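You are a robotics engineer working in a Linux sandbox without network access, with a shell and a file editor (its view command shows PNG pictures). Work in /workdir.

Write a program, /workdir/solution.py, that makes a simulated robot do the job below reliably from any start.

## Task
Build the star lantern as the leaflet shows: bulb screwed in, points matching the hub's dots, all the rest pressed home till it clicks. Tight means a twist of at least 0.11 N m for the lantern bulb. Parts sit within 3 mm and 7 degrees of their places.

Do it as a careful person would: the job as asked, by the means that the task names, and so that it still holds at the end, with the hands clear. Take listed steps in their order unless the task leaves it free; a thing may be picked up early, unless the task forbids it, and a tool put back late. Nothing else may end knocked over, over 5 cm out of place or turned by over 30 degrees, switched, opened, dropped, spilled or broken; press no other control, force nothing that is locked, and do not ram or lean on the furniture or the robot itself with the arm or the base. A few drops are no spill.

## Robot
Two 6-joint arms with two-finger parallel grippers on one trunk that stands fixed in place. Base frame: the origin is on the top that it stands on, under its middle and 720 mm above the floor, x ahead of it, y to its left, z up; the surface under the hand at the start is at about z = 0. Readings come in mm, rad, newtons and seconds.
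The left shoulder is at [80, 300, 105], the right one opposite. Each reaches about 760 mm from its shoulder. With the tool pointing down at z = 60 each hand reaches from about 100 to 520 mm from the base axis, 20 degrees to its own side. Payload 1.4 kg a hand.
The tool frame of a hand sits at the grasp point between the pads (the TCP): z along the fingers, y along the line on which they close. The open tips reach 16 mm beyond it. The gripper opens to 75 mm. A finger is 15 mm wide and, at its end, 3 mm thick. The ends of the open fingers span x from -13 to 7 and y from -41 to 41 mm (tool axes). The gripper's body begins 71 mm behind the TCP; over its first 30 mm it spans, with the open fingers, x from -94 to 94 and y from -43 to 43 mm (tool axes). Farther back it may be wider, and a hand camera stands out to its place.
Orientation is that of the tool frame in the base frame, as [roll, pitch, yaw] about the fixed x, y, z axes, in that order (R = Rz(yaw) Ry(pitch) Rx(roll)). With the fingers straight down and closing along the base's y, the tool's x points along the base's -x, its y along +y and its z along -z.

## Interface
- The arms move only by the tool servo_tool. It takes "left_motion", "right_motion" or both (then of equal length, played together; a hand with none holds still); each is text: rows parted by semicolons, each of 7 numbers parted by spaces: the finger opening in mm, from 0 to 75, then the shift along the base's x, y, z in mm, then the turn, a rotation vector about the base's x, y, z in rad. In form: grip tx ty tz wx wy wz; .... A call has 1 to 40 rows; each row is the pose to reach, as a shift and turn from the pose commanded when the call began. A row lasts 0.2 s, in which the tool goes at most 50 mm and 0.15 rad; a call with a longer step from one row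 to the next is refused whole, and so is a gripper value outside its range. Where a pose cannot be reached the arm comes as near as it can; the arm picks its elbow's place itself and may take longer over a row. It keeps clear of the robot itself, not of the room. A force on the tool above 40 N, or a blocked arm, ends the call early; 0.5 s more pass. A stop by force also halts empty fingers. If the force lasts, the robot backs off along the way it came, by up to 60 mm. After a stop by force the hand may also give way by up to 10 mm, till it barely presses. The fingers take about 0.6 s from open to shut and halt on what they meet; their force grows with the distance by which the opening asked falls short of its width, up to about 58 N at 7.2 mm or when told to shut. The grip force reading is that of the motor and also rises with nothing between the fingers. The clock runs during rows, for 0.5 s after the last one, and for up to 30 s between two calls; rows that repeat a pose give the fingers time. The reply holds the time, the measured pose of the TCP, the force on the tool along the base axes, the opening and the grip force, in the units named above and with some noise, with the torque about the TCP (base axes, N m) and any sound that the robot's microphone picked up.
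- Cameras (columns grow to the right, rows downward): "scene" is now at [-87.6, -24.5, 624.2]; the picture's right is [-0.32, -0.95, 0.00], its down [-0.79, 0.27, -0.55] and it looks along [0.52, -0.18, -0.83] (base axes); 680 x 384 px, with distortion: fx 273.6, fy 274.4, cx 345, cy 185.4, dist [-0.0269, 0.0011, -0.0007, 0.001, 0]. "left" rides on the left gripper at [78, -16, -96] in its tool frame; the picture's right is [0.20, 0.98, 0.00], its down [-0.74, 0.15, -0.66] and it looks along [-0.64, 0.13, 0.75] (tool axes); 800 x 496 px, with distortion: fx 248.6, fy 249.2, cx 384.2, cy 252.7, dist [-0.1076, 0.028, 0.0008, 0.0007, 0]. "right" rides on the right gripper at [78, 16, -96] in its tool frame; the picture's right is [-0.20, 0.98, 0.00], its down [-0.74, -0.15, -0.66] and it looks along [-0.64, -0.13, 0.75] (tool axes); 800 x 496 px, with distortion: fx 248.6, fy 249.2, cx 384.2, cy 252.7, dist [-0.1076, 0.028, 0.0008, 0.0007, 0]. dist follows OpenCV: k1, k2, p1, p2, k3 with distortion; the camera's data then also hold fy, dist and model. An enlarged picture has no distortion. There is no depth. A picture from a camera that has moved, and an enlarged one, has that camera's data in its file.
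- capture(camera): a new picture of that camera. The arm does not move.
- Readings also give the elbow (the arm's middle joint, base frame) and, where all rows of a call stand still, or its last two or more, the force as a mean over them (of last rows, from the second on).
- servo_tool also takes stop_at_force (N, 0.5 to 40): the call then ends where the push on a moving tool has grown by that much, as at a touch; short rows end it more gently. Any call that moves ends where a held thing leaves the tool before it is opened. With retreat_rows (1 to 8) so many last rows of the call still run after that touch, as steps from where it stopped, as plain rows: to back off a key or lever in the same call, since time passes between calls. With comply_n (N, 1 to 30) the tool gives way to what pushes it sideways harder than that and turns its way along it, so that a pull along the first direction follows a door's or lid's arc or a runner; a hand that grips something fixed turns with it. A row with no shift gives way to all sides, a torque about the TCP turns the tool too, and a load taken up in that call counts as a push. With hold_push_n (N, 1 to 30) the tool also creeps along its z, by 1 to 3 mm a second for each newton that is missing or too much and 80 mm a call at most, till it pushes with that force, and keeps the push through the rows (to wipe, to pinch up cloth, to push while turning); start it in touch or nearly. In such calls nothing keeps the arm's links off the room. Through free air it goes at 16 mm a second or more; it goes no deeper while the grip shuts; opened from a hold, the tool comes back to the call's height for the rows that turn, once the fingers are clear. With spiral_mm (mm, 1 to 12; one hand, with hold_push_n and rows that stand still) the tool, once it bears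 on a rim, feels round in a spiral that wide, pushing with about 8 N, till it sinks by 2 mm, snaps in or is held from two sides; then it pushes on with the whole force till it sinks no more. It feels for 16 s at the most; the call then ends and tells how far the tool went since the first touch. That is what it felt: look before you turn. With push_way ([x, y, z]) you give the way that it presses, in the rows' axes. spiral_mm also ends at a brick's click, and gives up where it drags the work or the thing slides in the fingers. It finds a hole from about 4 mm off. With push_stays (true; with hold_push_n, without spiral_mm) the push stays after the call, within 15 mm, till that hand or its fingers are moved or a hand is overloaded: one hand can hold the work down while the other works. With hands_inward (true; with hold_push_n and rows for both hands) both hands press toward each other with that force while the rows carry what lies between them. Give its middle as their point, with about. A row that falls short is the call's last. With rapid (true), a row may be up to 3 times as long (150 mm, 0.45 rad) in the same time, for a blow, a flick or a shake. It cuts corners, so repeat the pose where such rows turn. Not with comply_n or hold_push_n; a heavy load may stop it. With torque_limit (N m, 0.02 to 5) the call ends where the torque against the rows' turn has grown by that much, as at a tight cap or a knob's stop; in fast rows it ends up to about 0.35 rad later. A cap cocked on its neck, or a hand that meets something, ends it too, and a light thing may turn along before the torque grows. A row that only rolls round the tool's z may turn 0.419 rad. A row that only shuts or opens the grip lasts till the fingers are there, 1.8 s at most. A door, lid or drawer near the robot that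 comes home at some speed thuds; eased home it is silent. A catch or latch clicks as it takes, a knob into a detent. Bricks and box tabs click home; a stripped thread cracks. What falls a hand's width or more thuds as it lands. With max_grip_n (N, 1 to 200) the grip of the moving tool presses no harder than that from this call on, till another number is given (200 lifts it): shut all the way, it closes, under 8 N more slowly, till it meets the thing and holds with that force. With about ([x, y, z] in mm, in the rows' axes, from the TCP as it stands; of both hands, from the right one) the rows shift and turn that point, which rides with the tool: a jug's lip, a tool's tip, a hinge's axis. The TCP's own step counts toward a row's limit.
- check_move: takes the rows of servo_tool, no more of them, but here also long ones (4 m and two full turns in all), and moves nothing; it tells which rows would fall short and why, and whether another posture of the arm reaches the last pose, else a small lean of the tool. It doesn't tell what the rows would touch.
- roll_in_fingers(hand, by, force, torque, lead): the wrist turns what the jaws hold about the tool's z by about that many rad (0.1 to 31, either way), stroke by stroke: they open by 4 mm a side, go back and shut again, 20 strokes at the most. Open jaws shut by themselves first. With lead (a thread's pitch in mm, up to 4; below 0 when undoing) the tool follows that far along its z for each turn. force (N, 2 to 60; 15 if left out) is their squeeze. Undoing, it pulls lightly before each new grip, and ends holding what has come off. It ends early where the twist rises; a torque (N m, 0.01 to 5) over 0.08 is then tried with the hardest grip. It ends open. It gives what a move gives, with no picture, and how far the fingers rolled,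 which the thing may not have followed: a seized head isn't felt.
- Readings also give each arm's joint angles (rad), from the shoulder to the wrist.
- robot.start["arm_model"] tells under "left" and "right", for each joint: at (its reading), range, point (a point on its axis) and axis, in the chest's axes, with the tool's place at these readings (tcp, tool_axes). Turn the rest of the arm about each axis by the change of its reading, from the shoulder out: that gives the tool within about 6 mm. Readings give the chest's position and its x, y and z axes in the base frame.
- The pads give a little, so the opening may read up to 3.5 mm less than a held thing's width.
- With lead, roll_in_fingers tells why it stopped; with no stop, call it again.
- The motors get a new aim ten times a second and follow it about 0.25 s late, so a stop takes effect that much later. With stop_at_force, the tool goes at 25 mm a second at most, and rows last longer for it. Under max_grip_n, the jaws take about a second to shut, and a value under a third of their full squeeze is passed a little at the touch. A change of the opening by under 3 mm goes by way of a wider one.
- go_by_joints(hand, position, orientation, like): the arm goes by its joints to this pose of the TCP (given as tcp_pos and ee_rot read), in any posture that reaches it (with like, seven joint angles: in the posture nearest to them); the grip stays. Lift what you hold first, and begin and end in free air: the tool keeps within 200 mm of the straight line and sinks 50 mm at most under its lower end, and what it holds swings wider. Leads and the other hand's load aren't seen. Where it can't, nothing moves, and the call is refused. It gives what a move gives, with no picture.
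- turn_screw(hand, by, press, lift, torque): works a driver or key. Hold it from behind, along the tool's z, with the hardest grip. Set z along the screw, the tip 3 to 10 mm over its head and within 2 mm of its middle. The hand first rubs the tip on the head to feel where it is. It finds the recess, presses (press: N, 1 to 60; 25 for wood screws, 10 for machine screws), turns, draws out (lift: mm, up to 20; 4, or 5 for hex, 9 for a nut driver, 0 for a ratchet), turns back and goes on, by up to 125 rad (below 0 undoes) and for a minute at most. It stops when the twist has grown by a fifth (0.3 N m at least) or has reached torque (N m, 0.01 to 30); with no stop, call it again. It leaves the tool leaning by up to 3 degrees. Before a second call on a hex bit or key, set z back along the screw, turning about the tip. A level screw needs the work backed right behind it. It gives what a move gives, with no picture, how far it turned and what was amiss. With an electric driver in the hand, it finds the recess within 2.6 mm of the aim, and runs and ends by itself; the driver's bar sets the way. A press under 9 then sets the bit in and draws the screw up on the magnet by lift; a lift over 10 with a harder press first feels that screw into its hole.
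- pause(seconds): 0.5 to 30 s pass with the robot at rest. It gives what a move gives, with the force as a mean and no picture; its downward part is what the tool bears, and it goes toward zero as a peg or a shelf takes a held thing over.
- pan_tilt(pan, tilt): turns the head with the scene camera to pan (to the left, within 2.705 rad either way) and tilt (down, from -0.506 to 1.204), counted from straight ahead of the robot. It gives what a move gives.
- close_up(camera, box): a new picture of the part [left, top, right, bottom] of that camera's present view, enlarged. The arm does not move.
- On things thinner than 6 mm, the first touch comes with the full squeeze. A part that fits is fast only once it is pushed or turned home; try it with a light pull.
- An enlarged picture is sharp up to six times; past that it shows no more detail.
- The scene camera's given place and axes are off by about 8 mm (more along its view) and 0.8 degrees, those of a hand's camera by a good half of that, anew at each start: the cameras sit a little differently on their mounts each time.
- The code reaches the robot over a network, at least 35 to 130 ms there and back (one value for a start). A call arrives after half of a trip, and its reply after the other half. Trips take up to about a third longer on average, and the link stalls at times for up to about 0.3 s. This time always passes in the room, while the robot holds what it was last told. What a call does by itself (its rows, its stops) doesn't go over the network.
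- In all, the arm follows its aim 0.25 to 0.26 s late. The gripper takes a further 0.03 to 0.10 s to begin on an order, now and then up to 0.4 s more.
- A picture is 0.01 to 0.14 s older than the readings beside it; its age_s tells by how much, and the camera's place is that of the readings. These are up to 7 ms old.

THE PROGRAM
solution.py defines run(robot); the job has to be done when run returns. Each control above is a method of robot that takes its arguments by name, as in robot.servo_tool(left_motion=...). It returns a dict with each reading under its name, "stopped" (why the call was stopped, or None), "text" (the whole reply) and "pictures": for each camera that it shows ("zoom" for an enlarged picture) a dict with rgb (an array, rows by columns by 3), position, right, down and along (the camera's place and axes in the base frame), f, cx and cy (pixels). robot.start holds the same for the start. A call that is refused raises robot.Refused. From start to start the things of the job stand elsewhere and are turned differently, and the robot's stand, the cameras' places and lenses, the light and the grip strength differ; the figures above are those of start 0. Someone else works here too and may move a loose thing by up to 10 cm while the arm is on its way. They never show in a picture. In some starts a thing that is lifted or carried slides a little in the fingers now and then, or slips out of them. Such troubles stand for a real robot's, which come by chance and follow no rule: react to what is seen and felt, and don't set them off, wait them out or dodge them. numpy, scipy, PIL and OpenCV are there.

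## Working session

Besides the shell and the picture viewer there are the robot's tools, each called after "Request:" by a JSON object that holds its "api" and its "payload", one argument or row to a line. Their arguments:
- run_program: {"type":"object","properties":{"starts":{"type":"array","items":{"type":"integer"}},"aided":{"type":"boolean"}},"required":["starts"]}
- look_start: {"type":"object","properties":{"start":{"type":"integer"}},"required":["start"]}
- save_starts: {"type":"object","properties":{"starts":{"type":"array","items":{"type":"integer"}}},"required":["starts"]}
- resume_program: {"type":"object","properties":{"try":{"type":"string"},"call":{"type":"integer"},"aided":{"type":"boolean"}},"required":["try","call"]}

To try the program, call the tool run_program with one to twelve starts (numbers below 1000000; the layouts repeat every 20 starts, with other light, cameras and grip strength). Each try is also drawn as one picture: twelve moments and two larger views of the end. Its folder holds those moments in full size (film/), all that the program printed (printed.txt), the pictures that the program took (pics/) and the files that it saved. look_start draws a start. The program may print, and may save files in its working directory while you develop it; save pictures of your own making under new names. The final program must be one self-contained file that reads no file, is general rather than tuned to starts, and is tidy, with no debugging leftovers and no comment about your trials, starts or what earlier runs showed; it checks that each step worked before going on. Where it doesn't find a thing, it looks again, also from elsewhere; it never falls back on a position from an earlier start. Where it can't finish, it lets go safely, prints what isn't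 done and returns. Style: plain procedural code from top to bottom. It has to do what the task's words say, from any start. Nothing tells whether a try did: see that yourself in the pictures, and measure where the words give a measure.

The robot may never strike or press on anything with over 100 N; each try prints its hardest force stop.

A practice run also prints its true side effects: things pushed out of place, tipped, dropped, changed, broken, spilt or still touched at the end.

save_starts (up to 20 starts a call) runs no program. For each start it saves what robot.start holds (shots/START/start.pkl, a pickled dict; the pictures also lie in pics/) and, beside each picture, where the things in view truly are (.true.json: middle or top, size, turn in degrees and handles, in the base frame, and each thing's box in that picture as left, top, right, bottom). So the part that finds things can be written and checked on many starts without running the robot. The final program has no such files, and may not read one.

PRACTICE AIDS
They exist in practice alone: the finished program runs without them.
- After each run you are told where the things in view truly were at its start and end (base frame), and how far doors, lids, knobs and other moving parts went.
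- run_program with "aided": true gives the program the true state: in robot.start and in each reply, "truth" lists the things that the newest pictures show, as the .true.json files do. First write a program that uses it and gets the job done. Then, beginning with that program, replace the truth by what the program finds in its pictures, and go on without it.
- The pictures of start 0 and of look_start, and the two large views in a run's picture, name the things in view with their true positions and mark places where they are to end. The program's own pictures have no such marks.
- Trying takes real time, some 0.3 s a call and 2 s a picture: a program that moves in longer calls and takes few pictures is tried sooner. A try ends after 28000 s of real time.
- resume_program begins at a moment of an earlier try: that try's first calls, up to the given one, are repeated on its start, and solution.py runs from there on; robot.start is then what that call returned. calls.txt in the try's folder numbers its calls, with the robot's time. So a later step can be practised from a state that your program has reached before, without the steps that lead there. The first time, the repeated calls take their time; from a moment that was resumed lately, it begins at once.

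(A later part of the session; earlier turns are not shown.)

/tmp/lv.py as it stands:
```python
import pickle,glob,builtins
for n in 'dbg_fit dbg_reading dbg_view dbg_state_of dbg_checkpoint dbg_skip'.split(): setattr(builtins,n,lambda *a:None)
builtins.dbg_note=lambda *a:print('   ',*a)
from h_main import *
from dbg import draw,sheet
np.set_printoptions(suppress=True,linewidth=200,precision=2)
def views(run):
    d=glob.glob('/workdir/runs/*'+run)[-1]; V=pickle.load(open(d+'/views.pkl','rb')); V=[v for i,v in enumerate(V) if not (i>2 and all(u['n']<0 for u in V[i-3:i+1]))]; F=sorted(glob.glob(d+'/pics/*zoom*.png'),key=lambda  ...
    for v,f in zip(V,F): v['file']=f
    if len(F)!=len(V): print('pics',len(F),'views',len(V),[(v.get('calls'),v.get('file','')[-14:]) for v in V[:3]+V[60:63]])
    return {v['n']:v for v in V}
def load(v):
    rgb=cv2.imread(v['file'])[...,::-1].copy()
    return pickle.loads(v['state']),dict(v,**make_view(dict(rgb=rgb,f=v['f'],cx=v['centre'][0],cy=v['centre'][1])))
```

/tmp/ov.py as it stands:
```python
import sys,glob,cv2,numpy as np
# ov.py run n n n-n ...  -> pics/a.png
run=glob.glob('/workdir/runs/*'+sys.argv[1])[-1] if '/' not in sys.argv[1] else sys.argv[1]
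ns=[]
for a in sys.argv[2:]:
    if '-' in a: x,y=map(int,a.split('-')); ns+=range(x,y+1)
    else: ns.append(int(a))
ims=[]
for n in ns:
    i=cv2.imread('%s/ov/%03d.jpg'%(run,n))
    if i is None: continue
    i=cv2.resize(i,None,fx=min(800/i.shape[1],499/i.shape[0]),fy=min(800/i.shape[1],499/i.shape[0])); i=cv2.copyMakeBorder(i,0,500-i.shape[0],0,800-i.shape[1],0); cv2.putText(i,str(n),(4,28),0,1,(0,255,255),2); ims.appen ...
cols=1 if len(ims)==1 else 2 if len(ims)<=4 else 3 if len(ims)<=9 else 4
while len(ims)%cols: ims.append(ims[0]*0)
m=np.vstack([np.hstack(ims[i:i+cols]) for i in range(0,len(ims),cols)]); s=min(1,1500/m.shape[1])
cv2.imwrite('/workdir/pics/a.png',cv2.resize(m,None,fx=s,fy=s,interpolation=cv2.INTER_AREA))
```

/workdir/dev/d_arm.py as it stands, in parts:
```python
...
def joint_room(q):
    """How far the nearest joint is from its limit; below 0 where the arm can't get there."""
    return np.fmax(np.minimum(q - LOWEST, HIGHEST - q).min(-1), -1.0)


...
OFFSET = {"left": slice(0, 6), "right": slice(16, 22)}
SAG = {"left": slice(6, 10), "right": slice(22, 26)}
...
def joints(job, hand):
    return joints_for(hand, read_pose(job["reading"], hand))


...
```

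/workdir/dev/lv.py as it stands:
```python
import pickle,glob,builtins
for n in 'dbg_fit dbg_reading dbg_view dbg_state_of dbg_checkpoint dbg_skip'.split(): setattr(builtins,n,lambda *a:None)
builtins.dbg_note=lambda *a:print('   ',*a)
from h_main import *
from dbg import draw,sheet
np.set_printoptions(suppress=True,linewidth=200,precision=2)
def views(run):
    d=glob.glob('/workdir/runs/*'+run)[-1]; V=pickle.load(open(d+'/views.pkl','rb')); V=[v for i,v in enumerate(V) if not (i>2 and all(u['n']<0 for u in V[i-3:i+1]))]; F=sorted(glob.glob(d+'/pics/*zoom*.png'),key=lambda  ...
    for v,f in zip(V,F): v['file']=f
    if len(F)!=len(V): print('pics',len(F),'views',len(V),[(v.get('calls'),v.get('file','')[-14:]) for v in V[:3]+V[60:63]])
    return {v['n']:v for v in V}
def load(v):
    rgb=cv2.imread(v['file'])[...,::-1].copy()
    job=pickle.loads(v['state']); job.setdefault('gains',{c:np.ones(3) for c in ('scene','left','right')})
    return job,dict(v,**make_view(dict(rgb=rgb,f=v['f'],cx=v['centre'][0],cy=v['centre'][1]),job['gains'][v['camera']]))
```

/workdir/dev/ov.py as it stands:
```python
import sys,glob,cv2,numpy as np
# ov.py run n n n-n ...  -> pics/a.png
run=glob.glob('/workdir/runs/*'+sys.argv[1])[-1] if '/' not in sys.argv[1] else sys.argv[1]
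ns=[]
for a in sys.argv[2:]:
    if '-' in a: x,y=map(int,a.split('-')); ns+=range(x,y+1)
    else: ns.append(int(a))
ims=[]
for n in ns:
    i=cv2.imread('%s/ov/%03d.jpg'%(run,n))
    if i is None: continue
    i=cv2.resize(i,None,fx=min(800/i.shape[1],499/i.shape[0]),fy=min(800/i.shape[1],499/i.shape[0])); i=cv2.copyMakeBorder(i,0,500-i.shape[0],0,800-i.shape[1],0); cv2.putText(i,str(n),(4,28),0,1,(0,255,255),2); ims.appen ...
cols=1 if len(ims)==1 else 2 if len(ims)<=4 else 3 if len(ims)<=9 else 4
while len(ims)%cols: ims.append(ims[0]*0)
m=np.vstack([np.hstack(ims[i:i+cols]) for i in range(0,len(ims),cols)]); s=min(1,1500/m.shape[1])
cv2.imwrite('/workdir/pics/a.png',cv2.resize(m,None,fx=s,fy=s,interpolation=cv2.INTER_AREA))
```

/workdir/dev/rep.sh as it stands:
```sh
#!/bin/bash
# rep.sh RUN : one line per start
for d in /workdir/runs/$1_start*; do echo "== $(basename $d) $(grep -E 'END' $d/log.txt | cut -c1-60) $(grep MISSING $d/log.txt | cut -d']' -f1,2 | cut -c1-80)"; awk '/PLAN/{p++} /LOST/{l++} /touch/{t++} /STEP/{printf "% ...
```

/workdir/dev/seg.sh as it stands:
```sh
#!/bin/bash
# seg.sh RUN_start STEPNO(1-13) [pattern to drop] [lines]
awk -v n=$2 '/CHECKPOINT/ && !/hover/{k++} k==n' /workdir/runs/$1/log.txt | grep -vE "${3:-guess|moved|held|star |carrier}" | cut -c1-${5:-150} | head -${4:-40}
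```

Request:
{"api": "run_program", "payload": {
  "starts": [100,103,108,114,208,247,204,248,209,228,221,205]
}}

```text
start 100: the program ran to its end; ended at 561 s after 433 calls; force stops 0; side effects: none; picture: runs/030_start100/film.png
truly, at the start (base frame, mm): red star point middle [623.0, 161.0, 13.0], turned -161.0 degrees; yellow star point middle [144.0, 110.0, 13.0], turned 43.0 degrees; yellow star point middle [451.0, 117.0, 22.0], turned 61.0 degrees; green star point middle [371.0, 329.0, 13.0], turned -138.0 degrees; green star point middle [325.0, 197.0, 22.0], turned 50.0 degrees; lantern bulb middle [436.0, -18.0, 26.0], turned 175.0 degrees; short battery middle [448.0, -325.0, 24.0], turned 150.0 degrees; short battery middle [347.0, -466.0, 24.0], turned -100.0 degrees; locking ring middle [347.0, -243.0, 19.0], turned 107.0 degrees; lantern dome middle [157.0, -464.0, 30.0], turned 166.0 degrees; tassel middle [179.0, -253.0, 9.0], turned 22.0 degrees; tassel middle [263.0, -297.0, 18.0], turned 13.0 degrees; hanging loop middle [276.0, -430.0, 30.0], turned -90.0 degrees; lantern hub middle [377.0, -100.0, 19.0], turned -90.0 degrees; black project board middle [385.0, -100.0, 15.0], turned -90.0 degrees; star lantern leaflet middle [653.0, -410.0, 133.0], turned -90.0 degrees
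truly, at the end (base frame, mm): red star point middle [462.0, -100.0, 22.0], turned -90.0 degrees; yellow star point middle [144.0, 110.0, 13.0], turned 43.0 degrees; yellow star point middle [410.0, -22.0, 25.0], turned -19.0 degrees; green star point middle [371.0, 329.0, 13.0], turned -138.0 degrees; green star point middle [355.0, 193.0, 22.0], turned 46.0 degrees; lantern bulb middle [383.0, -100.0, 34.0], turned 31.0 degrees; short battery middle [383.0, -119.0, 30.0], turned -11.0 degrees; short battery middle [383.0, -82.0, 30.0], turned -16.0 degrees; locking ring middle [347.0, -243.0, 19.0], turned 107.0 degrees; lantern dome middle [157.0, -464.0, 30.0], turned 166.0 degrees; tassel middle [179.0, -253.0, 9.0], turned 22.0 degrees; tassel middle [263.0, -297.0, 18.0], turned 13.0 degrees; hanging loop middle [276.0, -430.0, 30.0], turned -90.0 degrees
FAILED yellow point
Not done: still to be fitted: yellow point, yellow point, green point, green point, ring, dome, tassel, tassel, loop

start 103: the program ran to its end; ended at 839 s after 596 calls; force stops 0; side effects: none; picture: runs/030_start103/film.png
truly, at the start (base frame, mm): red star point middle [477.0, 24.0, 22.0], turned -78.0 degrees; yellow star point middle [503.0, -298.0, 22.0], turned 175.0 degrees; yellow star point middle [266.0, 144.0, 22.0], turned 77.0 degrees; green star point middle [448.0, 236.0, 13.0], turned -16.0 degrees; green star point middle [282.0, -64.0, 22.0], turned 113.0 degrees; lantern bulb middle [194.0, -306.0, 17.0], turned 11.0 degrees; short battery middle [329.0, -541.0, 24.0], turned -18.0 degrees; locking ring middle [222.0, -203.0, 19.0], turned -94.0 degrees; lantern dome middle [404.0, -411.0, 39.0], turned 84.0 degrees; tassel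 middle [359.0, -335.0, 18.0], turned 80.0 degrees; tassel middle [190.0, -537.0, 9.0], turned -127.0 degrees; hanging loop middle [276.0, -530.0, 30.0], turned -90.0 degrees; lantern hub middle [377.0, -200.0, 19.0], turned -90.0 degrees; black project board middle [385.0, -200.0, 15.0], turned -90.0 degrees; small yellow t-shirt middle [656.0, -121.0, 32.0], its own corners (two of the hem, then the upper outer ends) [[577.0, -125.0, 1.0], [649.0, -117.0, 1.0], [705.0, -219.0, 1.0], [601.0, -44.0, 1.0]], the middle of its top edge [740.0, -144.0, 5.0], 21% lying open; star lantern leaflet middle [653.0, -510.0, 133.0], turned -90.0 degrees
truly, at the end (base frame, mm): red star point middle [464.0, -197.0, 22.0], turned -88.0 degrees; yellow star point middle [409.0, -123.0, 22.0], turned -18.0 degrees; yellow star point middle [409.0, -274.0, 22.0], turned -163.0 degrees; green star point middle [320.0, -245.0, 22.0], turned 126.0 degrees; green star point middle [320.0, -153.0, 22.0], turned 55.0 degrees; locking ring middle [385.0, -198.0, 32.0], turned -94.0 degrees; lantern dome middle [385.0, -198.0, 55.0], turned 114.0 degrees; tassel middle [268.0, -116.0, 22.0], turned 53.0 degrees; tassel middle [268.0, -282.0, 22.0], turned 125.0 degrees; hanging loop middle [510.0, -196.0, 30.0], turned -90.0 degrees; lantern hub middle [379.0, -198.0, 19.0], turned -90.0 degrees; black project board middle [387.0, -198.0, 15.0], turned -90.0 degrees
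The lantern is built.

start 108: the program ran to its end; ended at 1061 s after 802 calls; force stops 0; side effects: none; picture: runs/030_start108/film.png
truly, at the start (base frame, mm): red star point middle [415.0, -77.0, 22.0], turned 9.0 degrees; yellow star point middle [422.0, 161.0, 22.0], turned 26.0 degrees; yellow star point middle [131.0, -107.0, 22.0], turned -135.0 degrees; green star point middle [225.0, 172.0, 22.0], turned 169.0 degrees; green star point middle [114.0, 27.0, 20.0], turned -119.0 degrees; lantern bulb middle [295.0, -623.0, 17.0], turned -131.0 degrees; short battery middle [266.0, -343.0, 24.0], turned 159.0 degrees; locking ring middle [321.0, -445.0, 19.0], turned 81.0 degrees; lantern dome middle [179.0, -600.0, 36.0], turned 88.0 degrees; tassel middle [123.0, -447.0, 18.0], turned -27.0 degrees; tassel middle [177.0, -344.0, 18.0], turned 130.0 degrees; hanging loop middle [176.0, -530.0, 30.0], turned -90.0 degrees; lantern hub middle [277.0, -200.0, 19.0], turned -90.0 degrees; black project board middle [285.0, -200.0, 15.0], turned -90.0 degrees; small yellow t-shirt middle [556.0, -121.0, 32.0], its own corners (two of the hem, then the upper outer ends) [[477.0, -125.0, 1.0], [549.0, -117.0, 1.0], [605.0, -219.0, 1.0], [501.0, -44.0, 1.0]], the middle of its top edge [640.0, -144.0, 5.0], 21% lying open; star lantern leaflet middle [553.0, -510.0, 133.0], turned -90.0 degrees
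truly, at the end (base frame, mm): red star point middle [363.0, -200.0, 22.0], turned -89.0 degrees; yellow star point middle [308.0, -275.0, 22.0], turned -162.0 degrees; yellow star point middle [308.0, -125.0, 22.0], turned -18.0 degrees; green star point middle [220.0, -248.0, 22.0], turned 128.0 degrees; green star point middle [219.0, -154.0, 22.0], turned 54.0 degrees; locking ring middle [284.0, -200.0, 32.0], turned 81.0 degrees; lantern dome middle [284.0, -200.0, 55.0], turned 127.0 degrees; tassel middle [166.0, -118.0, 22.0], turned 57.0 degrees; tassel middle [169.0, -286.0, 22.0], turned 124.0 degrees; hanging loop middle [410.0, -199.0, 30.0], turned -89.0 degrees; lantern hub middle [278.0, -200.0, 19.0], turned -90.0 degrees; black project board middle [285.0, -200.0, 15.0], turned -90.0 degrees; star lantern leaflet middle [553.0, -510.0, 133.0], turned -90.0 degrees
The lantern is built.

start 114: the program ran to its end; ended at 977 s after 750 calls; force stops 0; side effects: none; picture: runs/030_start114/film.png
truly, at the start (base frame, mm): red star point middle [490.0, 445.0, 22.0], turned -153.0 degrees; yellow star point middle [406.0, 313.0, 22.0], turned -179.0 degrees; yellow star point middle [373.0, 550.0, 18.0], turned 179.0 degrees; green star point middle [260.0, 297.0, 22.0], turned -37.0 degrees; green star point middle [162.0, 303.0, 19.0], turned 177.0 degrees; lantern bulb middle [272.0, -184.0, 26.0], turned 11.0 degrees; short battery middle [334.0, -149.0, 24.0], turned -148.0 degrees; short battery middle [236.0, -302.0, 15.0], turned 115.0 degrees; locking ring middle [355.0, -65.0, 19.0], turned -90.0 degrees; lantern dome middle [436.0, -228.0, 39.0], turned 26.0 degrees; tassel middle [118.0, 121.0, 9.0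], turned -23.0 degrees; tassel middle [109.0, -28.0, 9.0], turned -60.0 degrees; hanging loop middle [226.0, -180.0, 30.0], turned -90.0 degrees; lantern hub middle [327.0, 150.0, 19.0], turned -90.0 degrees; black project board middle [335.0, 150.0, 15.0], turned -90.0 degrees; small yellow t-shirt middle [606.0, 229.0, 32.0], its own corners (two of the hem, then the upper outer ends) [[527.0, 225.0, 1.0], [599.0, 233.0, 1.0], [655.0, 131.0, 1.0], [551.0, 306.0, 1.0]], the middle of its top edge [690.0, 206.0, 5.0], 21% lying open
truly, at the end (base frame, mm): red star point middle [412.0, 147.0, 22.0], turned -92.0 degrees; yellow star point middle [358.0, 225.0, 22.0], turned -18.0 degrees; yellow star point middle [358.0, 75.0, 22.0], turned -162.0 degrees; green star point middle [269.0, 196.0, 22.0], turned 54.0 degrees; green star point middle [269.0, 104.0, 22.0], turned 125.0 degrees; locking ring middle [333.0, 150.0, 32.0], turned -137.0 degrees; lantern dome middle [333.0, 150.0, 55.0], turned 9.0 degrees; tassel middle [217.0, 67.0, 22.0], turned 126.0 degrees; tassel middle [218.0, 235.0, 22.0], turned 52.0 degrees; hanging loop middle [459.0, 146.0, 30.0], turned 88.0 degrees; star lantern leaflet middle [603.0, -160.0, 133.0], turned -90.0 degrees; lantern hub middle [327.0, 150.0, 19.0], turned -91.0 degrees; black project board middle [335.0, 150.0, 15.0], turned -90.0 degrees
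FAILED loop
Not done: still to be fitted: loop

start 208: the program ran to its end; ended at 815 s after 604 calls; force stops 0; side effects: none; picture: runs/030_start208/film.png
truly, at the start (base frame, mm): red star point middle [415.0, -77.0, 22.0], turned 9.0 degrees; yellow star point middle [422.0, 161.0, 22.0], turned 26.0 degrees; yellow star point middle [131.0, -107.0, 22.0], turned -135.0 degrees; green star point middle [225.0, 172.0, 22.0], turned 169.0 degrees; green star point middle [114.0, 27.0, 20.0], turned -119.0 degrees; lantern bulb middle [295.0, -623.0, 17.0], turned -131.0 degrees; short battery middle [266.0, -343.0, 24.0], turned 159.0 degrees; locking ring middle [321.0, -445.0, 19.0], turned 81.0 degrees; lantern dome middle [179.0, -600.0, 36.0], turned 88.0 degrees; tassel middle [123.0, -447.0, 18.0], turned -27.0 degrees; tassel middle [177.0, -344.0, 18.0], turned 130.0 degrees; hanging loop middle [176.0, -530.0, 30.0], turned -90.0 degrees; lantern hub middle [277.0, -200.0, 19.0], turned -90.0 degrees; black project board middle [285.0, -200.0, 15.0], turned -90.0 degrees; small yellow t-shirt middle [556.0, -121.0, 32.0], its own corners (two of the hem, then the upper outer ends) [[477.0, -125.0, 1.0], [549.0, -117.0, 1.0], [605.0, -219.0, 1.0], [501.0, -44.0, 1.0]], the middle of its top edge [640.0, -144.0, 5.0], 21% lying open; star lantern leaflet middle [553.0, -510.0, 133.0], turned -90.0 degrees
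truly, at the end (base frame, mm): red star point middle [363.0, -199.0, 22.0], turned -89.0 degrees; yellow star point middle [308.0, -275.0, 22.0], turned -162.0 degrees; yellow star point middle [307.0, -125.0, 22.0], turned -18.0 degrees; green star point middle [220.0, -247.0, 22.0], turned 127.0 degrees; green star point middle [219.0, -155.0, 22.0], turned 55.0 degrees; locking ring middle [284.0, -200.0, 32.0], turned 81.0 degrees; lantern dome middle [284.0, -200.0, 55.0], turned -144.0 degrees; tassel middle [166.0, -117.0, 22.0], turned 54.0 degrees; tassel middle [169.0, -286.0, 22.0], turned 127.0 degrees; hanging loop middle [409.0, -199.0, 30.0], turned -90.0 degrees; lantern hub middle [278.0, -200.0, 19.0], turned -90.0 degrees; black project board middle [285.0, -200.0, 15.0], turned -90.0 degrees; star lantern leaflet middle [553.0, -510.0, 133.0], turned -90.0 degrees
The lantern is built.

start 247: the program ran to its end; ended at 1017 s after 694 calls; force stops 0; side effects: none; picture: runs/030_start247/film.png
truly, at the start (base frame, mm): red star point middle [348.0, 250.0, 22.0], turned -66.0 degrees; yellow star point middle [496.0, 165.0, 22.0], turned -157.0 degrees; yellow star point middle [216.0, 266.0, 20.0], turned -91.0 degrees; green star point middle [199.0, 12.0, 16.0], turned 174.0 degrees; green star point middle [151.0, -200.0, 13.0], turned -159.0 degrees; lantern bulb middle [501.0, -400.0, 26.0], turned 118.0 degrees; short battery middle [376.0, -514.0, 15.0], turned -156.0 degrees; short battery middle [394.0, -217.0, 24.0], turned -7.0 degrees; locking ring middle [268.0, -516.0, 15.0], turned 169.0 degrees; lantern dome middle [405.0, -430.0, 39.0], turned -90.0 degrees; tassel middle [192.0, -205.0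, 9.0], turned 157.0 degrees; tassel middle [387.0, -334.0, 18.0], turned 137.0 degrees; hanging loop middle [276.0, -430.0, 30.0], turned -90.0 degrees; lantern hub middle [377.0, -100.0, 19.0], turned -90.0 degrees; black project board middle [385.0, -100.0, 15.0], turned -90.0 degrees; small yellow t-shirt middle [656.0, -21.0, 32.0], its own corners (two of the hem, then the upper outer ends) [[577.0, -25.0, 1.0], [649.0, -17.0, 1.0], [705.0, -119.0, 1.0], [601.0, 56.0, 1.0]], the middle of its top edge [740.0, -44.0, 5.0], 21% lying open
truly, at the end (base frame, mm): red star point middle [463.0, -99.0, 22.0], turned -89.0 degrees; yellow star point middle [408.0, -175.0, 22.0], turned -162.0 degrees; yellow star point middle [408.0, -25.0, 22.0], turned -18.0 degrees; green star point middle [320.0, -53.0, 22.0], turned 53.0 degrees; green star point middle [320.0, -147.0, 22.0], turned 127.0 degrees; locking ring middle [384.0, -100.0, 32.0], turned -150.0 degrees; lantern dome middle [384.0, -100.0, 55.0], turned 58.0 degrees; tassel middle [268.0, -185.0, 22.0], turned 125.0 degrees; tassel middle [269.0, -14.0, 22.0], turned 55.0 degrees; hanging loop middle [510.0, -99.0, 30.0], turned -89.0 degrees
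The lantern is built.

start 204: the program ran to its end; ended at 726 s after 525 calls; force stops 0; side effects: none; picture: runs/030_start204/film.png
truly, at the start (base frame, mm): red star point middle [398.0, 180.0, 22.0], turned 9.0 degrees; yellow star point middle [170.0, -21.0, 21.0], turned -83.0 degrees; yellow star point middle [288.0, 167.0, 22.0], turned -115.0 degrees; green star point middle [484.0, 326.0, 22.0], turned 163.0 degrees; green star point middle [130.0, 181.0, 14.0], turned 65.0 degrees; lantern bulb middle [180.0, -111.0, 26.0], turned -115.0 degrees; short battery middle [256.0, -290.0, 24.0], turned -150.0 degrees; short battery middle [454.0, -218.0, 24.0], turned 175.0 degrees; locking ring middle [359.0, -191.0, 19.0], turned 23.0 degrees; lantern dome middle [389.0, -332.0, 39.0], turned -28.0 degrees; tassel middle [327.0, -492.0, 9.0], turned -14.0 degrees; tassel middle [145.0, -279.0, 9.0], turned 175.0 degrees; star lantern leaflet middle [603.0, -360.0, 133.0], turned -90.0 degrees; lantern hub middle [327.0, -50.0, 19.0], turned -90.0 degrees; black project board middle [335.0, -50.0, 15.0], turned -90.0 degrees; small yellow t-shirt middle [606.0, 29.0, 32.0], its own corners (two of the hem, then the upper outer ends) [[527.0, 25.0, 1.0], [599.0, 33.0, 1.0], [655.0, -69.0, 1.0], [551.0, 106.0, 1.0]], the middle of its top edge [690.0, 6.0, 5.0], 21% lying open
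truly, at the end (base frame, mm): red star point middle [412.0, -48.0, 22.0], turned -88.0 degrees; yellow star point middle [358.0, 26.0, 22.0], turned -18.0 degrees; yellow star point middle [358.0, -125.0, 22.0], turned -162.0 degrees; green star point middle [269.0, -96.0, 22.0], turned 126.0 degrees; green star point middle [268.0, -5.0, 22.0], turned 56.0 degrees; locking ring middle [333.0, -50.0, 32.0], turned 26.0 degrees; lantern dome middle [333.0, -50.0, 55.0], turned 79.0 degrees; tassel middle [215.0, 32.0, 22.0], turned 54.0 degrees; tassel middle [136.0, -279.0, 9.0], turned -180.0 degrees; hanging loop middle [459.0, -47.0, 30.0], turned -90.0 degrees
FAILED tassel
The lantern is built.

start 248: the program ran to its end; ended at 746 s after 552 calls; force stops 0; side effects: none; picture: runs/030_start248/film.png
truly, at the start (base frame, mm): red star point middle [415.0, -77.0, 22.0], turned 9.0 degrees; yellow star point middle [422.0, 161.0, 22.0], turned 26.0 degrees; yellow star point middle [131.0, -107.0, 22.0], turned -135.0 degrees; green star point middle [225.0, 172.0, 22.0], turned 169.0 degrees; green star point middle [114.0, 27.0, 20.0], turned -119.0 degrees; lantern bulb middle [295.0, -623.0, 17.0], turned -131.0 degrees; short battery middle [266.0, -343.0, 24.0], turned 159.0 degrees; locking ring middle [321.0, -445.0, 19.0], turned 81.0 degrees; lantern dome middle [179.0, -600.0, 36.0], turned 88.0 degrees; tassel middle [123.0, -447.0, 18.0], turned -27.0 degrees; tassel middle [177.0, -344.0, 18.0], turned 130.0 degrees; hanging loop middle [176.0, -530.0, 30.0], turned -90.0 degrees; lantern hub middle [277.0, -200.0, 19.0], turned -90.0 degrees; black project board middle [285.0, -200.0, 15.0], turned -90.0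 degrees; small yellow t-shirt middle [556.0, -121.0, 32.0], its own corners (two of the hem, then the upper outer ends) [[477.0, -125.0, 1.0], [549.0, -117.0, 1.0], [605.0, -219.0, 1.0], [501.0, -44.0, 1.0]], the middle of its top edge [640.0, -144.0, 5.0], 21% lying open; star lantern leaflet middle [553.0, -510.0, 133.0], turned -90.0 degrees
truly, at the end (base frame, mm): red star point middle [363.0, -199.0, 22.0], turned -89.0 degrees; yellow star point middle [308.0, -275.0, 22.0], turned -162.0 degrees; yellow star point middle [308.0, -125.0, 22.0], turned -18.0 degrees; green star point middle [220.0, -247.0, 22.0], turned 126.0 degrees; green star point middle [219.0, -155.0, 22.0], turned 55.0 degrees; locking ring middle [284.0, -200.0, 32.0], turned 81.0 degrees; lantern dome middle [284.0, -200.0, 55.0], turned -154.0 degrees; tassel middle [166.0, -118.0, 22.0], turned 55.0 degrees; tassel middle [168.0, -285.0, 22.0], turned 126.0 degrees; hanging loop middle [410.0, -198.0, 30.0], turned -89.0 degrees; lantern hub middle [278.0, -200.0, 19.0], turned -90.0 degrees; black project board middle [286.0, -200.0, 15.0], turned -90.0 degrees; star lantern leaflet middle [553.0, -510.0, 133.0], turned -90.0 degrees
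The lantern is built.

start 209: the program ran to its end; ended at 720 s after 578 calls; force stops 0; side effects: none; picture: runs/030_start209/film.png
truly, at the start (base frame, mm): red star point middle [456.0, 237.0, 13.0], turned 18.0 degrees; yellow star point middle [484.0, -69.0, 22.0], turned -114.0 degrees; yellow star point middle [249.0, -228.0, 22.0], turned 154.0 degrees; green star point middle [326.0, 158.0, 22.0], turned -4.0 degrees; green star point middle [240.0, -1.0, 22.0], turned 15.0 degrees; lantern bulb middle [496.0, -145.0, 26.0], turned 36.0 degrees; short battery middle [366.0, -603.0, 15.0], turned -131.0 degrees; short battery middle [309.0, -329.0, 24.0], turned -162.0 degrees; locking ring middle [419.0, -349.0, 19.0], turned -160.0 degrees; lantern dome middle [405.0, -530.0, 39.0], turned -90.0 degrees; tassel middle [427.0, -619.0, 9.0], turned -48.0 degrees; hanging loop middle [276.0, -530.0, 30.0], turned -90.0 degrees; lantern hub middle [377.0, -200.0, 19.0], turned -90.0 degrees; black project board middle [385.0, -200.0, 15.0], turned -90.0 degrees; small yellow t-shirt middle [656.0, -121.0, 32.0], its own corners (two of the hem, then the upper outer ends) [[577.0, -125.0, 1.0], [649.0, -117.0, 1.0], [705.0, -219.0, 1.0], [601.0, -44.0, 1.0]], the middle of its top edge [740.0, -144.0, 5.0], 21% lying open; star lantern leaflet middle [653.0, -510.0, 133.0], turned -90.0 degrees
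truly, at the end (base frame, mm): red star point middle [463.0, -199.0, 22.0], turned -88.0 degrees; yellow star point middle [407.0, -125.0, 22.0], turned -17.0 degrees; yellow star point middle [408.0, -275.0, 22.0], turned -162.0 degrees; green star point middle [319.0, -247.0, 22.0], turned 126.0 degrees; green star point middle [318.0, -155.0, 22.0], turned 56.0 degrees; locking ring middle [383.0, -200.0, 32.0], turned -161.0 degrees; lantern dome middle [383.0, -200.0, 55.0], turned -45.0 degrees; tassel middle [266.0, -118.0, 22.0], turned 54.0 degrees; tassel middle [267.0, -285.0, 22.0], turned 125.0 degrees; hanging loop middle [509.0, -197.0, 30.0], turned -90.0 degrees; lantern hub middle [377.0, -200.0, 19.0], turned -90.0 degrees; black project board middle [385.0, -200.0, 15.0], turned -90.0 degrees
The lantern is built.

start 228: the program ran to its end; ended at 955 s after 755 calls; force stops 0; side effects: none; picture: runs/030_start228/film.png
truly, at the start (base frame, mm): red star point middle [415.0, -77.0, 22.0], turned 9.0 degrees; yellow star point middle [422.0, 161.0, 22.0], turned 26.0 degrees; yellow star point middle [131.0, -107.0, 22.0], turned -135.0 degrees; green star point middle [225.0, 172.0, 22.0], turned 169.0 degrees; green star point middle [114.0, 27.0, 20.0], turned -119.0 degrees; lantern bulb middle [295.0, -623.0, 17.0], turned -131.0 degrees; short battery middle [266.0, -343.0, 24.0], turned 159.0 degrees; locking ring middle [321.0, -445.0, 19.0], turned 81.0 degrees; lantern dome middle [179.0, -600.0, 36.0], turned 88.0 degrees; tassel middle [123.0, -447.0, 18.0], turned -27.0 degrees; tassel middle [177.0, -344.0, 18.0], turned 130.0 degrees; hanging loop middle [176.0, -530.0, 30.0], turned -90.0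 degrees; lantern hub middle [277.0, -200.0, 19.0], turned -90.0 degrees; black project board middle [285.0, -200.0, 15.0], turned -90.0 degrees; small yellow t-shirt middle [556.0, -121.0, 32.0], its own corners (two of the hem, then the upper outer ends) [[477.0, -125.0, 1.0], [549.0, -117.0, 1.0], [605.0, -219.0, 1.0], [501.0, -44.0, 1.0]], the middle of its top edge [640.0, -144.0, 5.0], 21% lying open; star lantern leaflet middle [553.0, -510.0, 133.0], turned -90.0 degrees
truly, at the end (base frame, mm): red star point middle [363.0, -200.0, 22.0], turned -89.0 degrees; yellow star point middle [307.0, -275.0, 22.0], turned -162.0 degrees; yellow star point middle [308.0, -125.0, 22.0], turned -18.0 degrees; green star point middle [220.0, -248.0, 22.0], turned 127.0 degrees; green star point middle [219.0, -155.0, 22.0], turned 55.0 degrees; locking ring middle [284.0, -200.0, 32.0], turned 80.0 degrees; lantern dome middle [284.0, -200.0, 55.0], turned 45.0 degrees; tassel middle [166.0, -118.0, 22.0], turned 55.0 degrees; tassel middle [168.0, -286.0, 22.0], turned 125.0 degrees; hanging loop middle [410.0, -200.0, 30.0], turned -90.0 degrees; lantern hub middle [278.0, -200.0, 19.0], turned -90.0 degrees; black project board middle [285.0, -200.0, 15.0], turned -90.0 degrees; star lantern leaflet middle [553.0, -510.0, 133.0], turned -90.0 degrees
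The lantern is built.

start 221: the program ran to its end; ended at 1071 s after 874 calls; force stops 0; side effects: none; picture: runs/030_start221/film.png
truly, at the start (base frame, mm): red star point middle [177.0, -148.0, 13.0], turned 89.0 degrees; yellow star point middle [481.0, 27.0, 22.0], turned 26.0 degrees; yellow star point middle [322.0, 155.0, 22.0], turned -70.0 degrees; green star point middle [521.0, 226.0, 13.0], turned -170.0 degrees; green star point middle [346.0, -55.0, 22.0], turned 111.0 degrees; lantern bulb middle [174.0, -371.0, 17.0], turned 81.0 degrees; short battery middle [534.0, -451.0, 24.0], turned 40.0 degrees; short battery middle [510.0, -484.0, 24.0], turned -13.0 degrees; locking ring middle [438.0, -350.0, 19.0], turned -49.0 degrees; lantern dome middle [452.0, -595.0, 37.0], turned -121.0 degrees; tassel middle [197.0, -233.0, 9.0], turned -148.0 degrees; tassel middle [265.0, -234.0, 18.0], turned -15.0 degrees; hanging loop middle [276.0, -530.0, 30.0], turned -90.0 degrees; lantern hub middle [377.0, -200.0, 19.0], turned -90.0 degrees; black project board middle [385.0, -200.0, 15.0], turned -90.0 degrees
truly, at the end (base frame, mm): red star point middle [463.0, -198.0, 22.0], turned -89.0 degrees; yellow star point middle [408.0, -275.0, 22.0], turned -162.0 degrees; yellow star point middle [408.0, -124.0, 22.0], turned -18.0 degrees; green star point middle [319.0, -246.0, 22.0], turned 126.0 degrees; green star point middle [319.0, -154.0, 22.0], turned 55.0 degrees; locking ring middle [384.0, -199.0, 32.0], turned -125.0 degrees; lantern dome middle [384.0, -199.0, 55.0], turned -84.0 degrees; tassel middle [267.0, -116.0, 22.0], turned 53.0 degrees; tassel middle [267.0, -284.0, 22.0], turned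 127.0 degrees; hanging loop middle [510.0, -197.0, 30.0], turned -90.0 degrees; lantern hub middle [378.0, -199.0, 19.0], turned -90.0 degrees
The lantern is built.

start 205: the program ran to its end; ended at 795 s after 588 calls; force stops 0; side effects: none; picture: runs/030_start205/film.png
truly, at the start (base frame, mm): red star point middle [556.0, 67.0, 20.0], turned -69.0 degrees; yellow star point middle [245.0, -43.0, 22.0], turned 152.0 degrees; yellow star point middle [162.0, 116.0, 13.0], turned -64.0 degrees; green star point middle [432.0, 138.0, 22.0], turned -149.0 degrees; green star point middle [141.0, -176.0, 13.0], turned -119.0 degrees; lantern bulb middle [423.0, -64.0, 26.0], turned 18.0 degrees; short battery middle [155.0, -469.0, 15.0], turned 166.0 degrees; short battery middle [253.0, -416.0, 24.0], turned -29.0 degrees; locking ring middle [387.0, -443.0, 19.0], turned -10.0 degrees; lantern dome middle [383.0, -594.0, 37.0], turned -39.0 degrees; tassel middle [278.0, -163.0, 18.0], turned -11.0 degrees; tassel middle [170.0, -389.0, 9.0], turned -116.0 degrees; hanging loop middle [276.0, -530.0, 30.0], turned -90.0 degrees
truly, at the end (base frame, mm): red star point middle [462.0, -198.0, 22.0], turned -88.0 degrees; yellow star point middle [407.0, -275.0, 22.0], turned -162.0 degrees; yellow star point middle [407.0, -125.0, 22.0], turned -18.0 degrees; green star point middle [318.0, -155.0, 22.0], turned 56.0 degrees; green star point middle [319.0, -247.0, 22.0], turned 127.0 degrees; locking ring middle [383.0, -200.0, 32.0], turned -8.0 degrees; lantern dome middle [383.0, -200.0, 55.0], turned 22.0 degrees; tassel middle [268.0, -286.0, 22.0], turned 126.0 degrees; tassel middle [265.0, -119.0, 22.0],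 turned 55.0 degrees; hanging loop middle [509.0, -197.0, 30.0], turned -90.0 degrees; lantern hub middle [377.0, -200.0, 19.0], turned -89.0 degrees; black project board middle [385.0, -200.0, 15.0], turned -90.0 degrees
The lantern is built.
```

```bash
cd /workdir/dev; ./rep.sh 030; grep -h GAINS /workdir/runs/030_start{100,103,208,247,204,248}/log.txt | cut -d']' -f2- | paste - - -; ./seg.sh 030_start100 5 'guess|moved|held|star |carrier' 90 170
```

```text
== 030_start100 [433 561s p162] END real 1636 [120 115s p75] MISSING [
bulb:180s/p1/t1 batt:32s/p1/t1 batt:41s/p2/t1 red:105s/p3/t1/LOST1 yell-FAIL:82s/p2/t3 
== 030_start103 [596 839s p207] END real 2525 [84 89s p50] MISSING [
bulb:167s/p1/t1 batt:32s/p1/t1 batt:38s/p1/t1 red:38s/p2/t1 yell:36s/p1/t1 yell:41s/p1/t1 gree:33s/p1/t1 gree:72s/p2/t1 ring:30s/p1/t1 dome:32s/p1/t1 tass:43s/p1/t1 tass:157s/p6/t1 loop:28s/p1/t1 
== 030_start108 [802 1061s p322] END real 3160 [90 89s p56] MISSING [
bulb:318s/p7/t1 batt:32s/p1/t1 batt:31s/p1/t1 red:30s/p1/t1 yell:32s/p1/t1 yell:68s/p2/t1 gree:36s/p1/t1 gree:74s/p2/t1 ring:28s/p1/t1 dome:34s/p1/t1 tass:44s/p1/t1 tass:213s/p8/t1 loop:28s/p1/t1 
== 030_start114 [750 977s p255] END real 2882 [104 97s p64] MISSING [
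bulb:168s/p1/t1 batt:37s/p1/t1 batt:66s/p2/t1 red:32s/p1/t1 yell:34s/p1/t1 yell:63s/p2/t1 gree:31s/p1/t1 gree:58s/p1/t1 ring:32s/p1/t1 dome:34s/p1/t1 tass:69s/p2/t1 tass:93s/p4/t1 loop-FAIL:160s/p6/t3/LOST2 
== 030_start204 [525 726s p176] END real 2035 [57 64s p37] MISSING [
bulb:170s/p1/t1 batt:29s/p1/t1 batt:30s/p1/t1 red:70s/p2/t1 yell:38s/p1/t1 yell:72s/p3/t1 gree:32s/p1/t1 gree:38s/p1/t1 ring:36s/p1/t1 dome:38s/p1/t1 tass:49s/p2/t1 tass-FAIL:20s/p5/t0 loop:36s/p2/t1 
== 030_start205 [588 795s p201] END real 2274 [92 90s p57] MISSING [
bulb:175s/p1/t1 batt:32s/p1/t1 batt:34s/p1/t1 red:74s/p2/t1 yell:34s/p1/t1 yell:31s/p1/t1 gree:102s/p3/t1 gree:37s/p1/t1 ring:32s/p1/t1 dome:32s/p1/t1 tass:50s/p2/t1 tass:42s/p1/t1 loop:27s/p1/t1 
== 030_start208 [604 815s p209] END real 2424 [90 92s p53] MISSING [
bulb:163s/p1/t1 batt:33s/p1/t1 batt:32s/p1/t1 red:33s/p1/t1 yell:31s/p1/t1 yell:70s/p2/t1 gree:36s/p1/t1 gree:68s/p2/t1 ring:30s/p1/t1 dome:33s/p1/t1 tass:36s/p1/t1 tass:66s/p1/t2 loop:89s/p5/t1 
== 030_start209 [578 720s p204] END real 2121 [88 82s p53] MISSING [
bulb:175s/p2/t1 batt:29s/p1/t1 batt:31s/p1/t1 red:66s/p2/t1 yell:31s/p1/t1 yell:53s/p2/t1 gree:29s/p1/t1 gree:64s/p2/t1 ring:36s/p1/t1 dome:32s/p1/t1 tass:29s/p1/t1 tass:33s/p1/t1 loop:27s/p1/t1 
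== 030_start221 [874 1070s p352] END real 3138 [106 83s p76] MISSING [
bulb:205s/p2/t1 batt:33s/p1/t1 batt:40s/p1/t1 red:58s/p2/t1 yell:60s/p1/t2 yell:105s/p4/t1 gree:33s/p1/t1 gree:93s/p3/t1 ring:34s/p1/t1 dome:31s/p1/t1 tass:186s/p3/t5 tass:78s/p3/t1 loop:30s/p1/t1 
== 030_start228 [755 955s p266] END real 2780 [92 89s p55] MISSING [
bulb:163s/p1/t1 batt:31s/p1/t1 batt:30s/p1/t1 red:57s/p2/t1/LOST1 yell:33s/p1/t1 yell:68s/p2/t1 gree:36s/p1/t1 gree:67s/p2/t1 ring:29s/p1/t1 dome:35s/p2/t1 tass:36s/p1/t1 tass:249s/p4/t8 loop:29s/p1/t1 
== 030_start247 [694 1017s p232] END real 2784 [72 77s p45] MISSING [
bulb:174s/p1/t1 batt:34s/p1/t1 batt:34s/p1/t1 red:66s/p2/t1 yell:36s/p1/t1 yell:63s/p2/t1 gree:38s/p1/t1 gree:35s/p1/t1 ring:39s/p2/t1 dome:50s/p1/t1 tass:238s/p9/t1/LOST1 tass:98s/p2/t1 loop:30s/p1/t1 
== 030_start248 [552 746s p194] END real 2166 [90 90s p56] MISSING [
bulb:169s/p1/t1 batt:30s/p1/t1 batt:32s/p1/t1 red:32s/p1/t1 yell:32s/p1/t1 yell:70s/p2/t1 gree:44s/p1/t1 gree:68s/p2/t1 ring:36s/p1/t1 dome:34s/p1/t1 tass:41s/p1/t1 tass:37s/p1/t1 loop:28s/p1/t1 
 GAINS scene [0.53 0.53 0.54]	 GAINS left [1.05 0.98 0.96]	 GAINS right [0.98 0.98 0.99]
 GAINS scene [0.82 0.84 0.85]	 GAINS left [0.95 0.96 0.96]	 GAINS right [0.83 0.96 1.05]
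 GAINS scene [0.9  1.09 1.25]	 GAINS left [1.07 1.05 1.05]	 GAINS right [1.16 1.17 1.18]
 GAINS scene [0.65 0.67 0.68]	 GAINS left [0.95 1.06 1.12]	 GAINS right [1.1  1.12 1.13]
 GAINS scene [0.98 0.99 1.  ]	 GAINS left [1.19 1.36 1.45]	 GAINS right [0.96 0.99 1.  ]
 GAINS scene [0.86 0.88 0.9 ]	 GAINS left [0.93 0.97 1.  ]	 GAINS right [0.83 0.88 0.93]
[363 473s p133] CHECKPOINT yellow point real 1372
[363 473s p133] PLAN yellow point right (54, 0, 0, 0) 0 0.2 True [385. -55.   9.] [0. 0. 1.]
[365 478s p134] seen from above yellow point [-5.3  2.2 -1.2] [ 1.7 -0.4  0.3] 0.038919329418572436 inf
[365 478s p134] PLAN yellow point left (54, 0, 180, -24) 0 2.8 True [385. -55.   9.] [0. 0. 1.]
[369 489s p135] seen from above yellow point [-2.9  1.9 -0. ] [ 0.3  0.2 -0.2] 1.382731884642944 0
[371 490s p136] approach 22 quality 0.54 off [-0.3 -0.8 -1.3]
[373 491s p137] approach 0 quality 0.51 off [ 0.1 -0.8 -0.8]
[374 493s p137] gripped yellow point 53.2 27.7
[377 498s p138] late [-0.002 -0.022  0.049 -0.037  0.008 -0.003]
[379 499s p139] CHECKPOINT hover yellow point real 1429
[385 504s p141]   >> yellow point touch [ 3.2  0.7 -1.4] [ 0.3 -0.1 -0.2] [0.33 0.94 0.01] 0
[387 512s p142]   >> yellow point felt in [-2.1 -3.  -0.6] [-1.  -0.9 -0.7]
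[389 516s p143]   >> yellow point wiggled [ 0.6 -1.1 -1.6] [-0.6 -0.4 -0.1]
[393 520s p145] socket [1.8 0.2] [-1.   2.3]
[396 522s p146] LIFT [ 0.1 -0.5  7.1] [0.56, 0.58, 0.26] [ 0.1 -0.  -0.2]
[403 528s p148]   >> yellow point touch [ 2.8 -0.6 -1.8] [-0.1 -0.1  0. ] [0.33 0.94 0.01] 0
[405 535s p149]   >> yellow point felt in [-0.6 -2.5  0.3] [-0.9 -0.5 -0.6]
[407 540s p150]   >> yellow point wiggled [-1.  -5.5 -1. ] [-0.8 -1.1 -0.3]
[410 542s p151] LIFT [ 2.9 -2.3 10.9] [0.61, 0.6, 0.13] [-0.1  0.4 -0.7]
[414 543s p154]   >> yellow point touch [ -2.7 -12.3  19.6] [-7.4 -1.8 -0.5] [0.33 0.94 0.01] 0
[415 543s p155]   >> yellow point felt in [ -2.9 -12.2  19.6] [-7.5 -1.9 -0.5]
[418 546s p156] LIFT [ 0.1 -0.  -0. ] [0.65, 0.65, 0.65] [-0.1  0.1 -0.3]
[420 547s p157] LIFT [ 0.1 -0.1 -0. ] [0.65, 0.64, 0.64] [-0.2 -0.  -0.3]
[422 548s p158] LIFT [ 0.2 -0.1 -0. ] [0.65, 0.65, 0.65] [-0.1 -0.  -0.3]
[424 549s p159] LIFT [ 0.3 -0.1 -0. ] [0.64, 0.65, 0.65] [-0.1 -0.  -0.3]
[426 550s p160] LIFT [ 0.3 -0.1 -0. ] [0.65, 0.65, 0.64] [-0.2 -0.  -0.3]
[432 555s p162] RESULT yellow point 0.49 0.49 [2.1 2.6 6.9] [-5.1  0.2 -0.1]
[432 555s p162] STEP yellow point False 82s
[433 561s p162] END real 1636
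```

```bash
cd /workdir/dev; ./seg.sh 030_start100 5 'guess|held|carrier' 70 200 | tail -52; ./r <<'EOF'
from lv import *
V=views('030_start100')
for n in (134,139,141,143,146,148,150,151,152,153,154):
    job=pickle.loads(V[n]['state']); h=V[n]['camera']; q=joints(job,h); print(n,h,q,joint_room(q))
print(np.degrees(job['cal'][OFFSET['left']]),np.degrees(job['cal'][SAG['left']]))
EOF
python3 ov.py 030_start100 134 139-151 154 162
```

```text
[363 473s p133] CHECKPOINT yellow point real 1372
[363 473s p133] PLAN yellow point right (54, 0, 0, 0) 0 0.2 True [385. -55.   9.] [0. 0. 1.]
[365 478s p134] seen from above yellow point [-5.3  2.2 -1.2] [ 1.7 -0.4  0.3] 0.038919329418572436 inf
[365 478s p134] PLAN yellow point left (54, 0, 180, -24) 0 2.8 True [385. -55.   9.] [0. 0. 1.]
[369 489s p135] seen from above yellow point [-2.9  1.9 -0. ] [ 0.3  0.2 -0.2] 1.382731884642944 0
[370 490s p135] moved, off by [ 0.3  0.1 -1.5] [ 0.4  0.2 -0.2]
[371 490s p136] approach 22 quality 0.54 off [-0.3 -0.8 -1.3]
[372 491s p136] moved, off by [ 0.4  0.8 -1.1] [ 0.3  0.3 -0.1]
[373 491s p137] approach 0 quality 0.51 off [ 0.1 -0.8 -0.8]
[374 493s p137] gripped yellow point 53.2 27.7
[377 498s p138] late [-0.002 -0.022  0.049 -0.037  0.008 -0.003]
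[379 499s p139] star 0.66 [-1.2 -1.3 -0.6] [ 0.7  0.3 -0.6]
[379 499s p139] CHECKPOINT hover yellow point real 1429
[380 500s p139] moved, off by [ 2.7 -2.   1.7] [-0.5 -0.7 -0.3]
[381 500s p140] star 0.68 [1.  0.2 0.5] [-0.2 -0.5  0. ]
[383 503s p140] moved, off by [-0.7  0.4 -3.2] [ 0.4  0.4 -0.3]
[385 504s p141] star 0.66 [1.1 1.1 0.8] [-0.4 -0.4  0. ]
[385 504s p141]   >> yellow point touch [ 3.2  0.7 -1.4] [ 0.3 -0.1 -0.2] [0.33 0.94 0.01] 0
[387 512s p142] star 0.68 [ 1.6  1.6 -0.2] [-0.4 -0.1  0.3]
[387 512s p142]   >> yellow point felt in [-2.1 -3.  -0.6] [-1.  -0.9 -0.7]
[389 516s p143] star 0.71 [ 1.6  2.3 -0.2] [-0.3  0.1  0.3]
[389 516s p143]   >> yellow point wiggled [ 0.6 -1.1 -1.6] [-0.6 -0.4 -0.1]
[391 518s p144] star 0.69 [ 3.4  2.4 -0.3] [-0.3 -0.2  0. ]
[393 520s p145] star 0.65 [-0.5  1.5  1.4] [-0.6 -0.2 -0.2]
[393 520s p145] socket [1.8 0.2] [-1.   2.3]
[396 522s p146] LIFT [ 0.1 -0.5  7.1] [0.56, 0.58, 0.26] [ 0.1 -0.  -0.2]
[398 524s p146] moved, off by [ 1.7 -0.4  1.9] [-0.3 -0.2 -0.3]
[399 524s p147] star 0.70 [2.  2.3 1. ] [-0.5 -0.3  0. ]
[401 526s p147] moved, off by [0.3 0.8 1.9] [-0.1 -0.3 -0.2]
[403 528s p148] star 0.65 [2.  2.9 0.2] [-0.5 -0.1 -0. ]
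[403 528s p148]   >> yellow point touch [ 2.8 -0.6 -1.8] [-0.1 -0.1  0. ] [0.33 0.94 0.01] 0
[405 535s p149] star 0.68 [2.  2.  0.6] [-0.4 -0.1  0.3]
[405 535s p149]   >> yellow point felt in [-0.6 -2.5  0.3] [-0.9 -0.5 -0.6]
[407 540s p150] star 0.69 [2.3 1.6 1.1] [-0.5 -0.2  0.3]
[407 540s p150]   >> yellow point wiggled [-1.  -5.5 -1. ] [-0.8 -1.1 -0.3]
[410 542s p151] LIFT [ 2.9 -2.3 10.9] [0.61, 0.6, 0.13] [-0.1  0.4 -0.7]
[413 543s p153] star 0.66 [2.6 1.4 1.1] [-0.2 -0.   0.4]
[414 543s p154] star 0.67 [2.5 1.4 1. ] [-0.2 -0.   0.4]
[414 543s p154]   >> yellow point touch [ -2.7 -12.3  19.6] [-7.4 -1.8 -0.5] [0.33 0.94 0.01] 0
[415 543s p155] star 0.66 [2.5 1.4 1. ] [-0.2 -0.   0.4]
[415 543s p155]   >> yellow point felt in [ -2.9 -12.2  19.6] [-7.5 -1.9 -0.5]
[418 546s p156] LIFT [ 0.1 -0.  -0. ] [0.65, 0.65, 0.65] [-0.1  0.1 -0.3]
[420 547s p157] LIFT [ 0.1 -0.1 -0. ] [0.65, 0.64, 0.64] [-0.2 -0.  -0.3]
[422 548s p158] LIFT [ 0.2 -0.1 -0. ] [0.65, 0.65, 0.65] [-0.1 -0.  -0.3]
[424 549s p159] LIFT [ 0.3 -0.1 -0. ] [0.64, 0.65, 0.65] [-0.1 -0.  -0.3]
[426 550s p160] LIFT [ 0.3 -0.1 -0. ] [0.65, 0.65, 0.64] [-0.2 -0.  -0.3]
[428 552s p161] star 0.71 [ 2.3 -0.4  2.1] [-0.5 -0.3  0.1]
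[432 555s p162] star 0.57 [0.9 0.7 1. ] [-0.   0.   0.1]
[432 555s p162] RESULT yellow point 0.49 0.49 [2.1 2.6 6.9] [-5.1  0.2 -0.1]
[432 555s p162] STEP yellow point False 82s
[433 561s p162] END real 1636
134 right [ 1.43  0.69  1.07  1.36  1.54 -0.84] 0.17339569373494812
139 left [-0.84  0.98  0.62  1.43  1.43 -1.04] 0.0662254115997406
141 left [-0.84  0.95  0.72  1.36  1.44 -1.05] 0.1745160841730261
143 left [-0.84  0.95  0.73  1.34  1.43 -1.05] 0.18321970194164838
146 left [-0.84  0.94  0.72  1.38  1.42 -1.05] 0.1581142681763119
148 left [-0.83  0.95  0.73  1.35  1.43 -1.06] 0.1844639305295942
150 left [-0.84  0.96  0.7   1.35  1.44 -1.05] 0.15156282647618902
151 left [-0.84  0.97  0.63  1.39  1.44 -1.05] 0.08070727956508406
152 left [-0.84  0.99  0.57  1.42  1.44 -1.05] 0.01641159845660256
153 left [-0.84  0.99  0.57  1.42  1.44 -1.05] 0.01641159845660256
154 left [-0.84  0.99  0.57  1.42  1.44 -1.05] 0.01641159845660256
[-0.63  1.21 -0.45  3.32  0.94 -1.15] [-0.05 -0.25  0.43  0.01]
```

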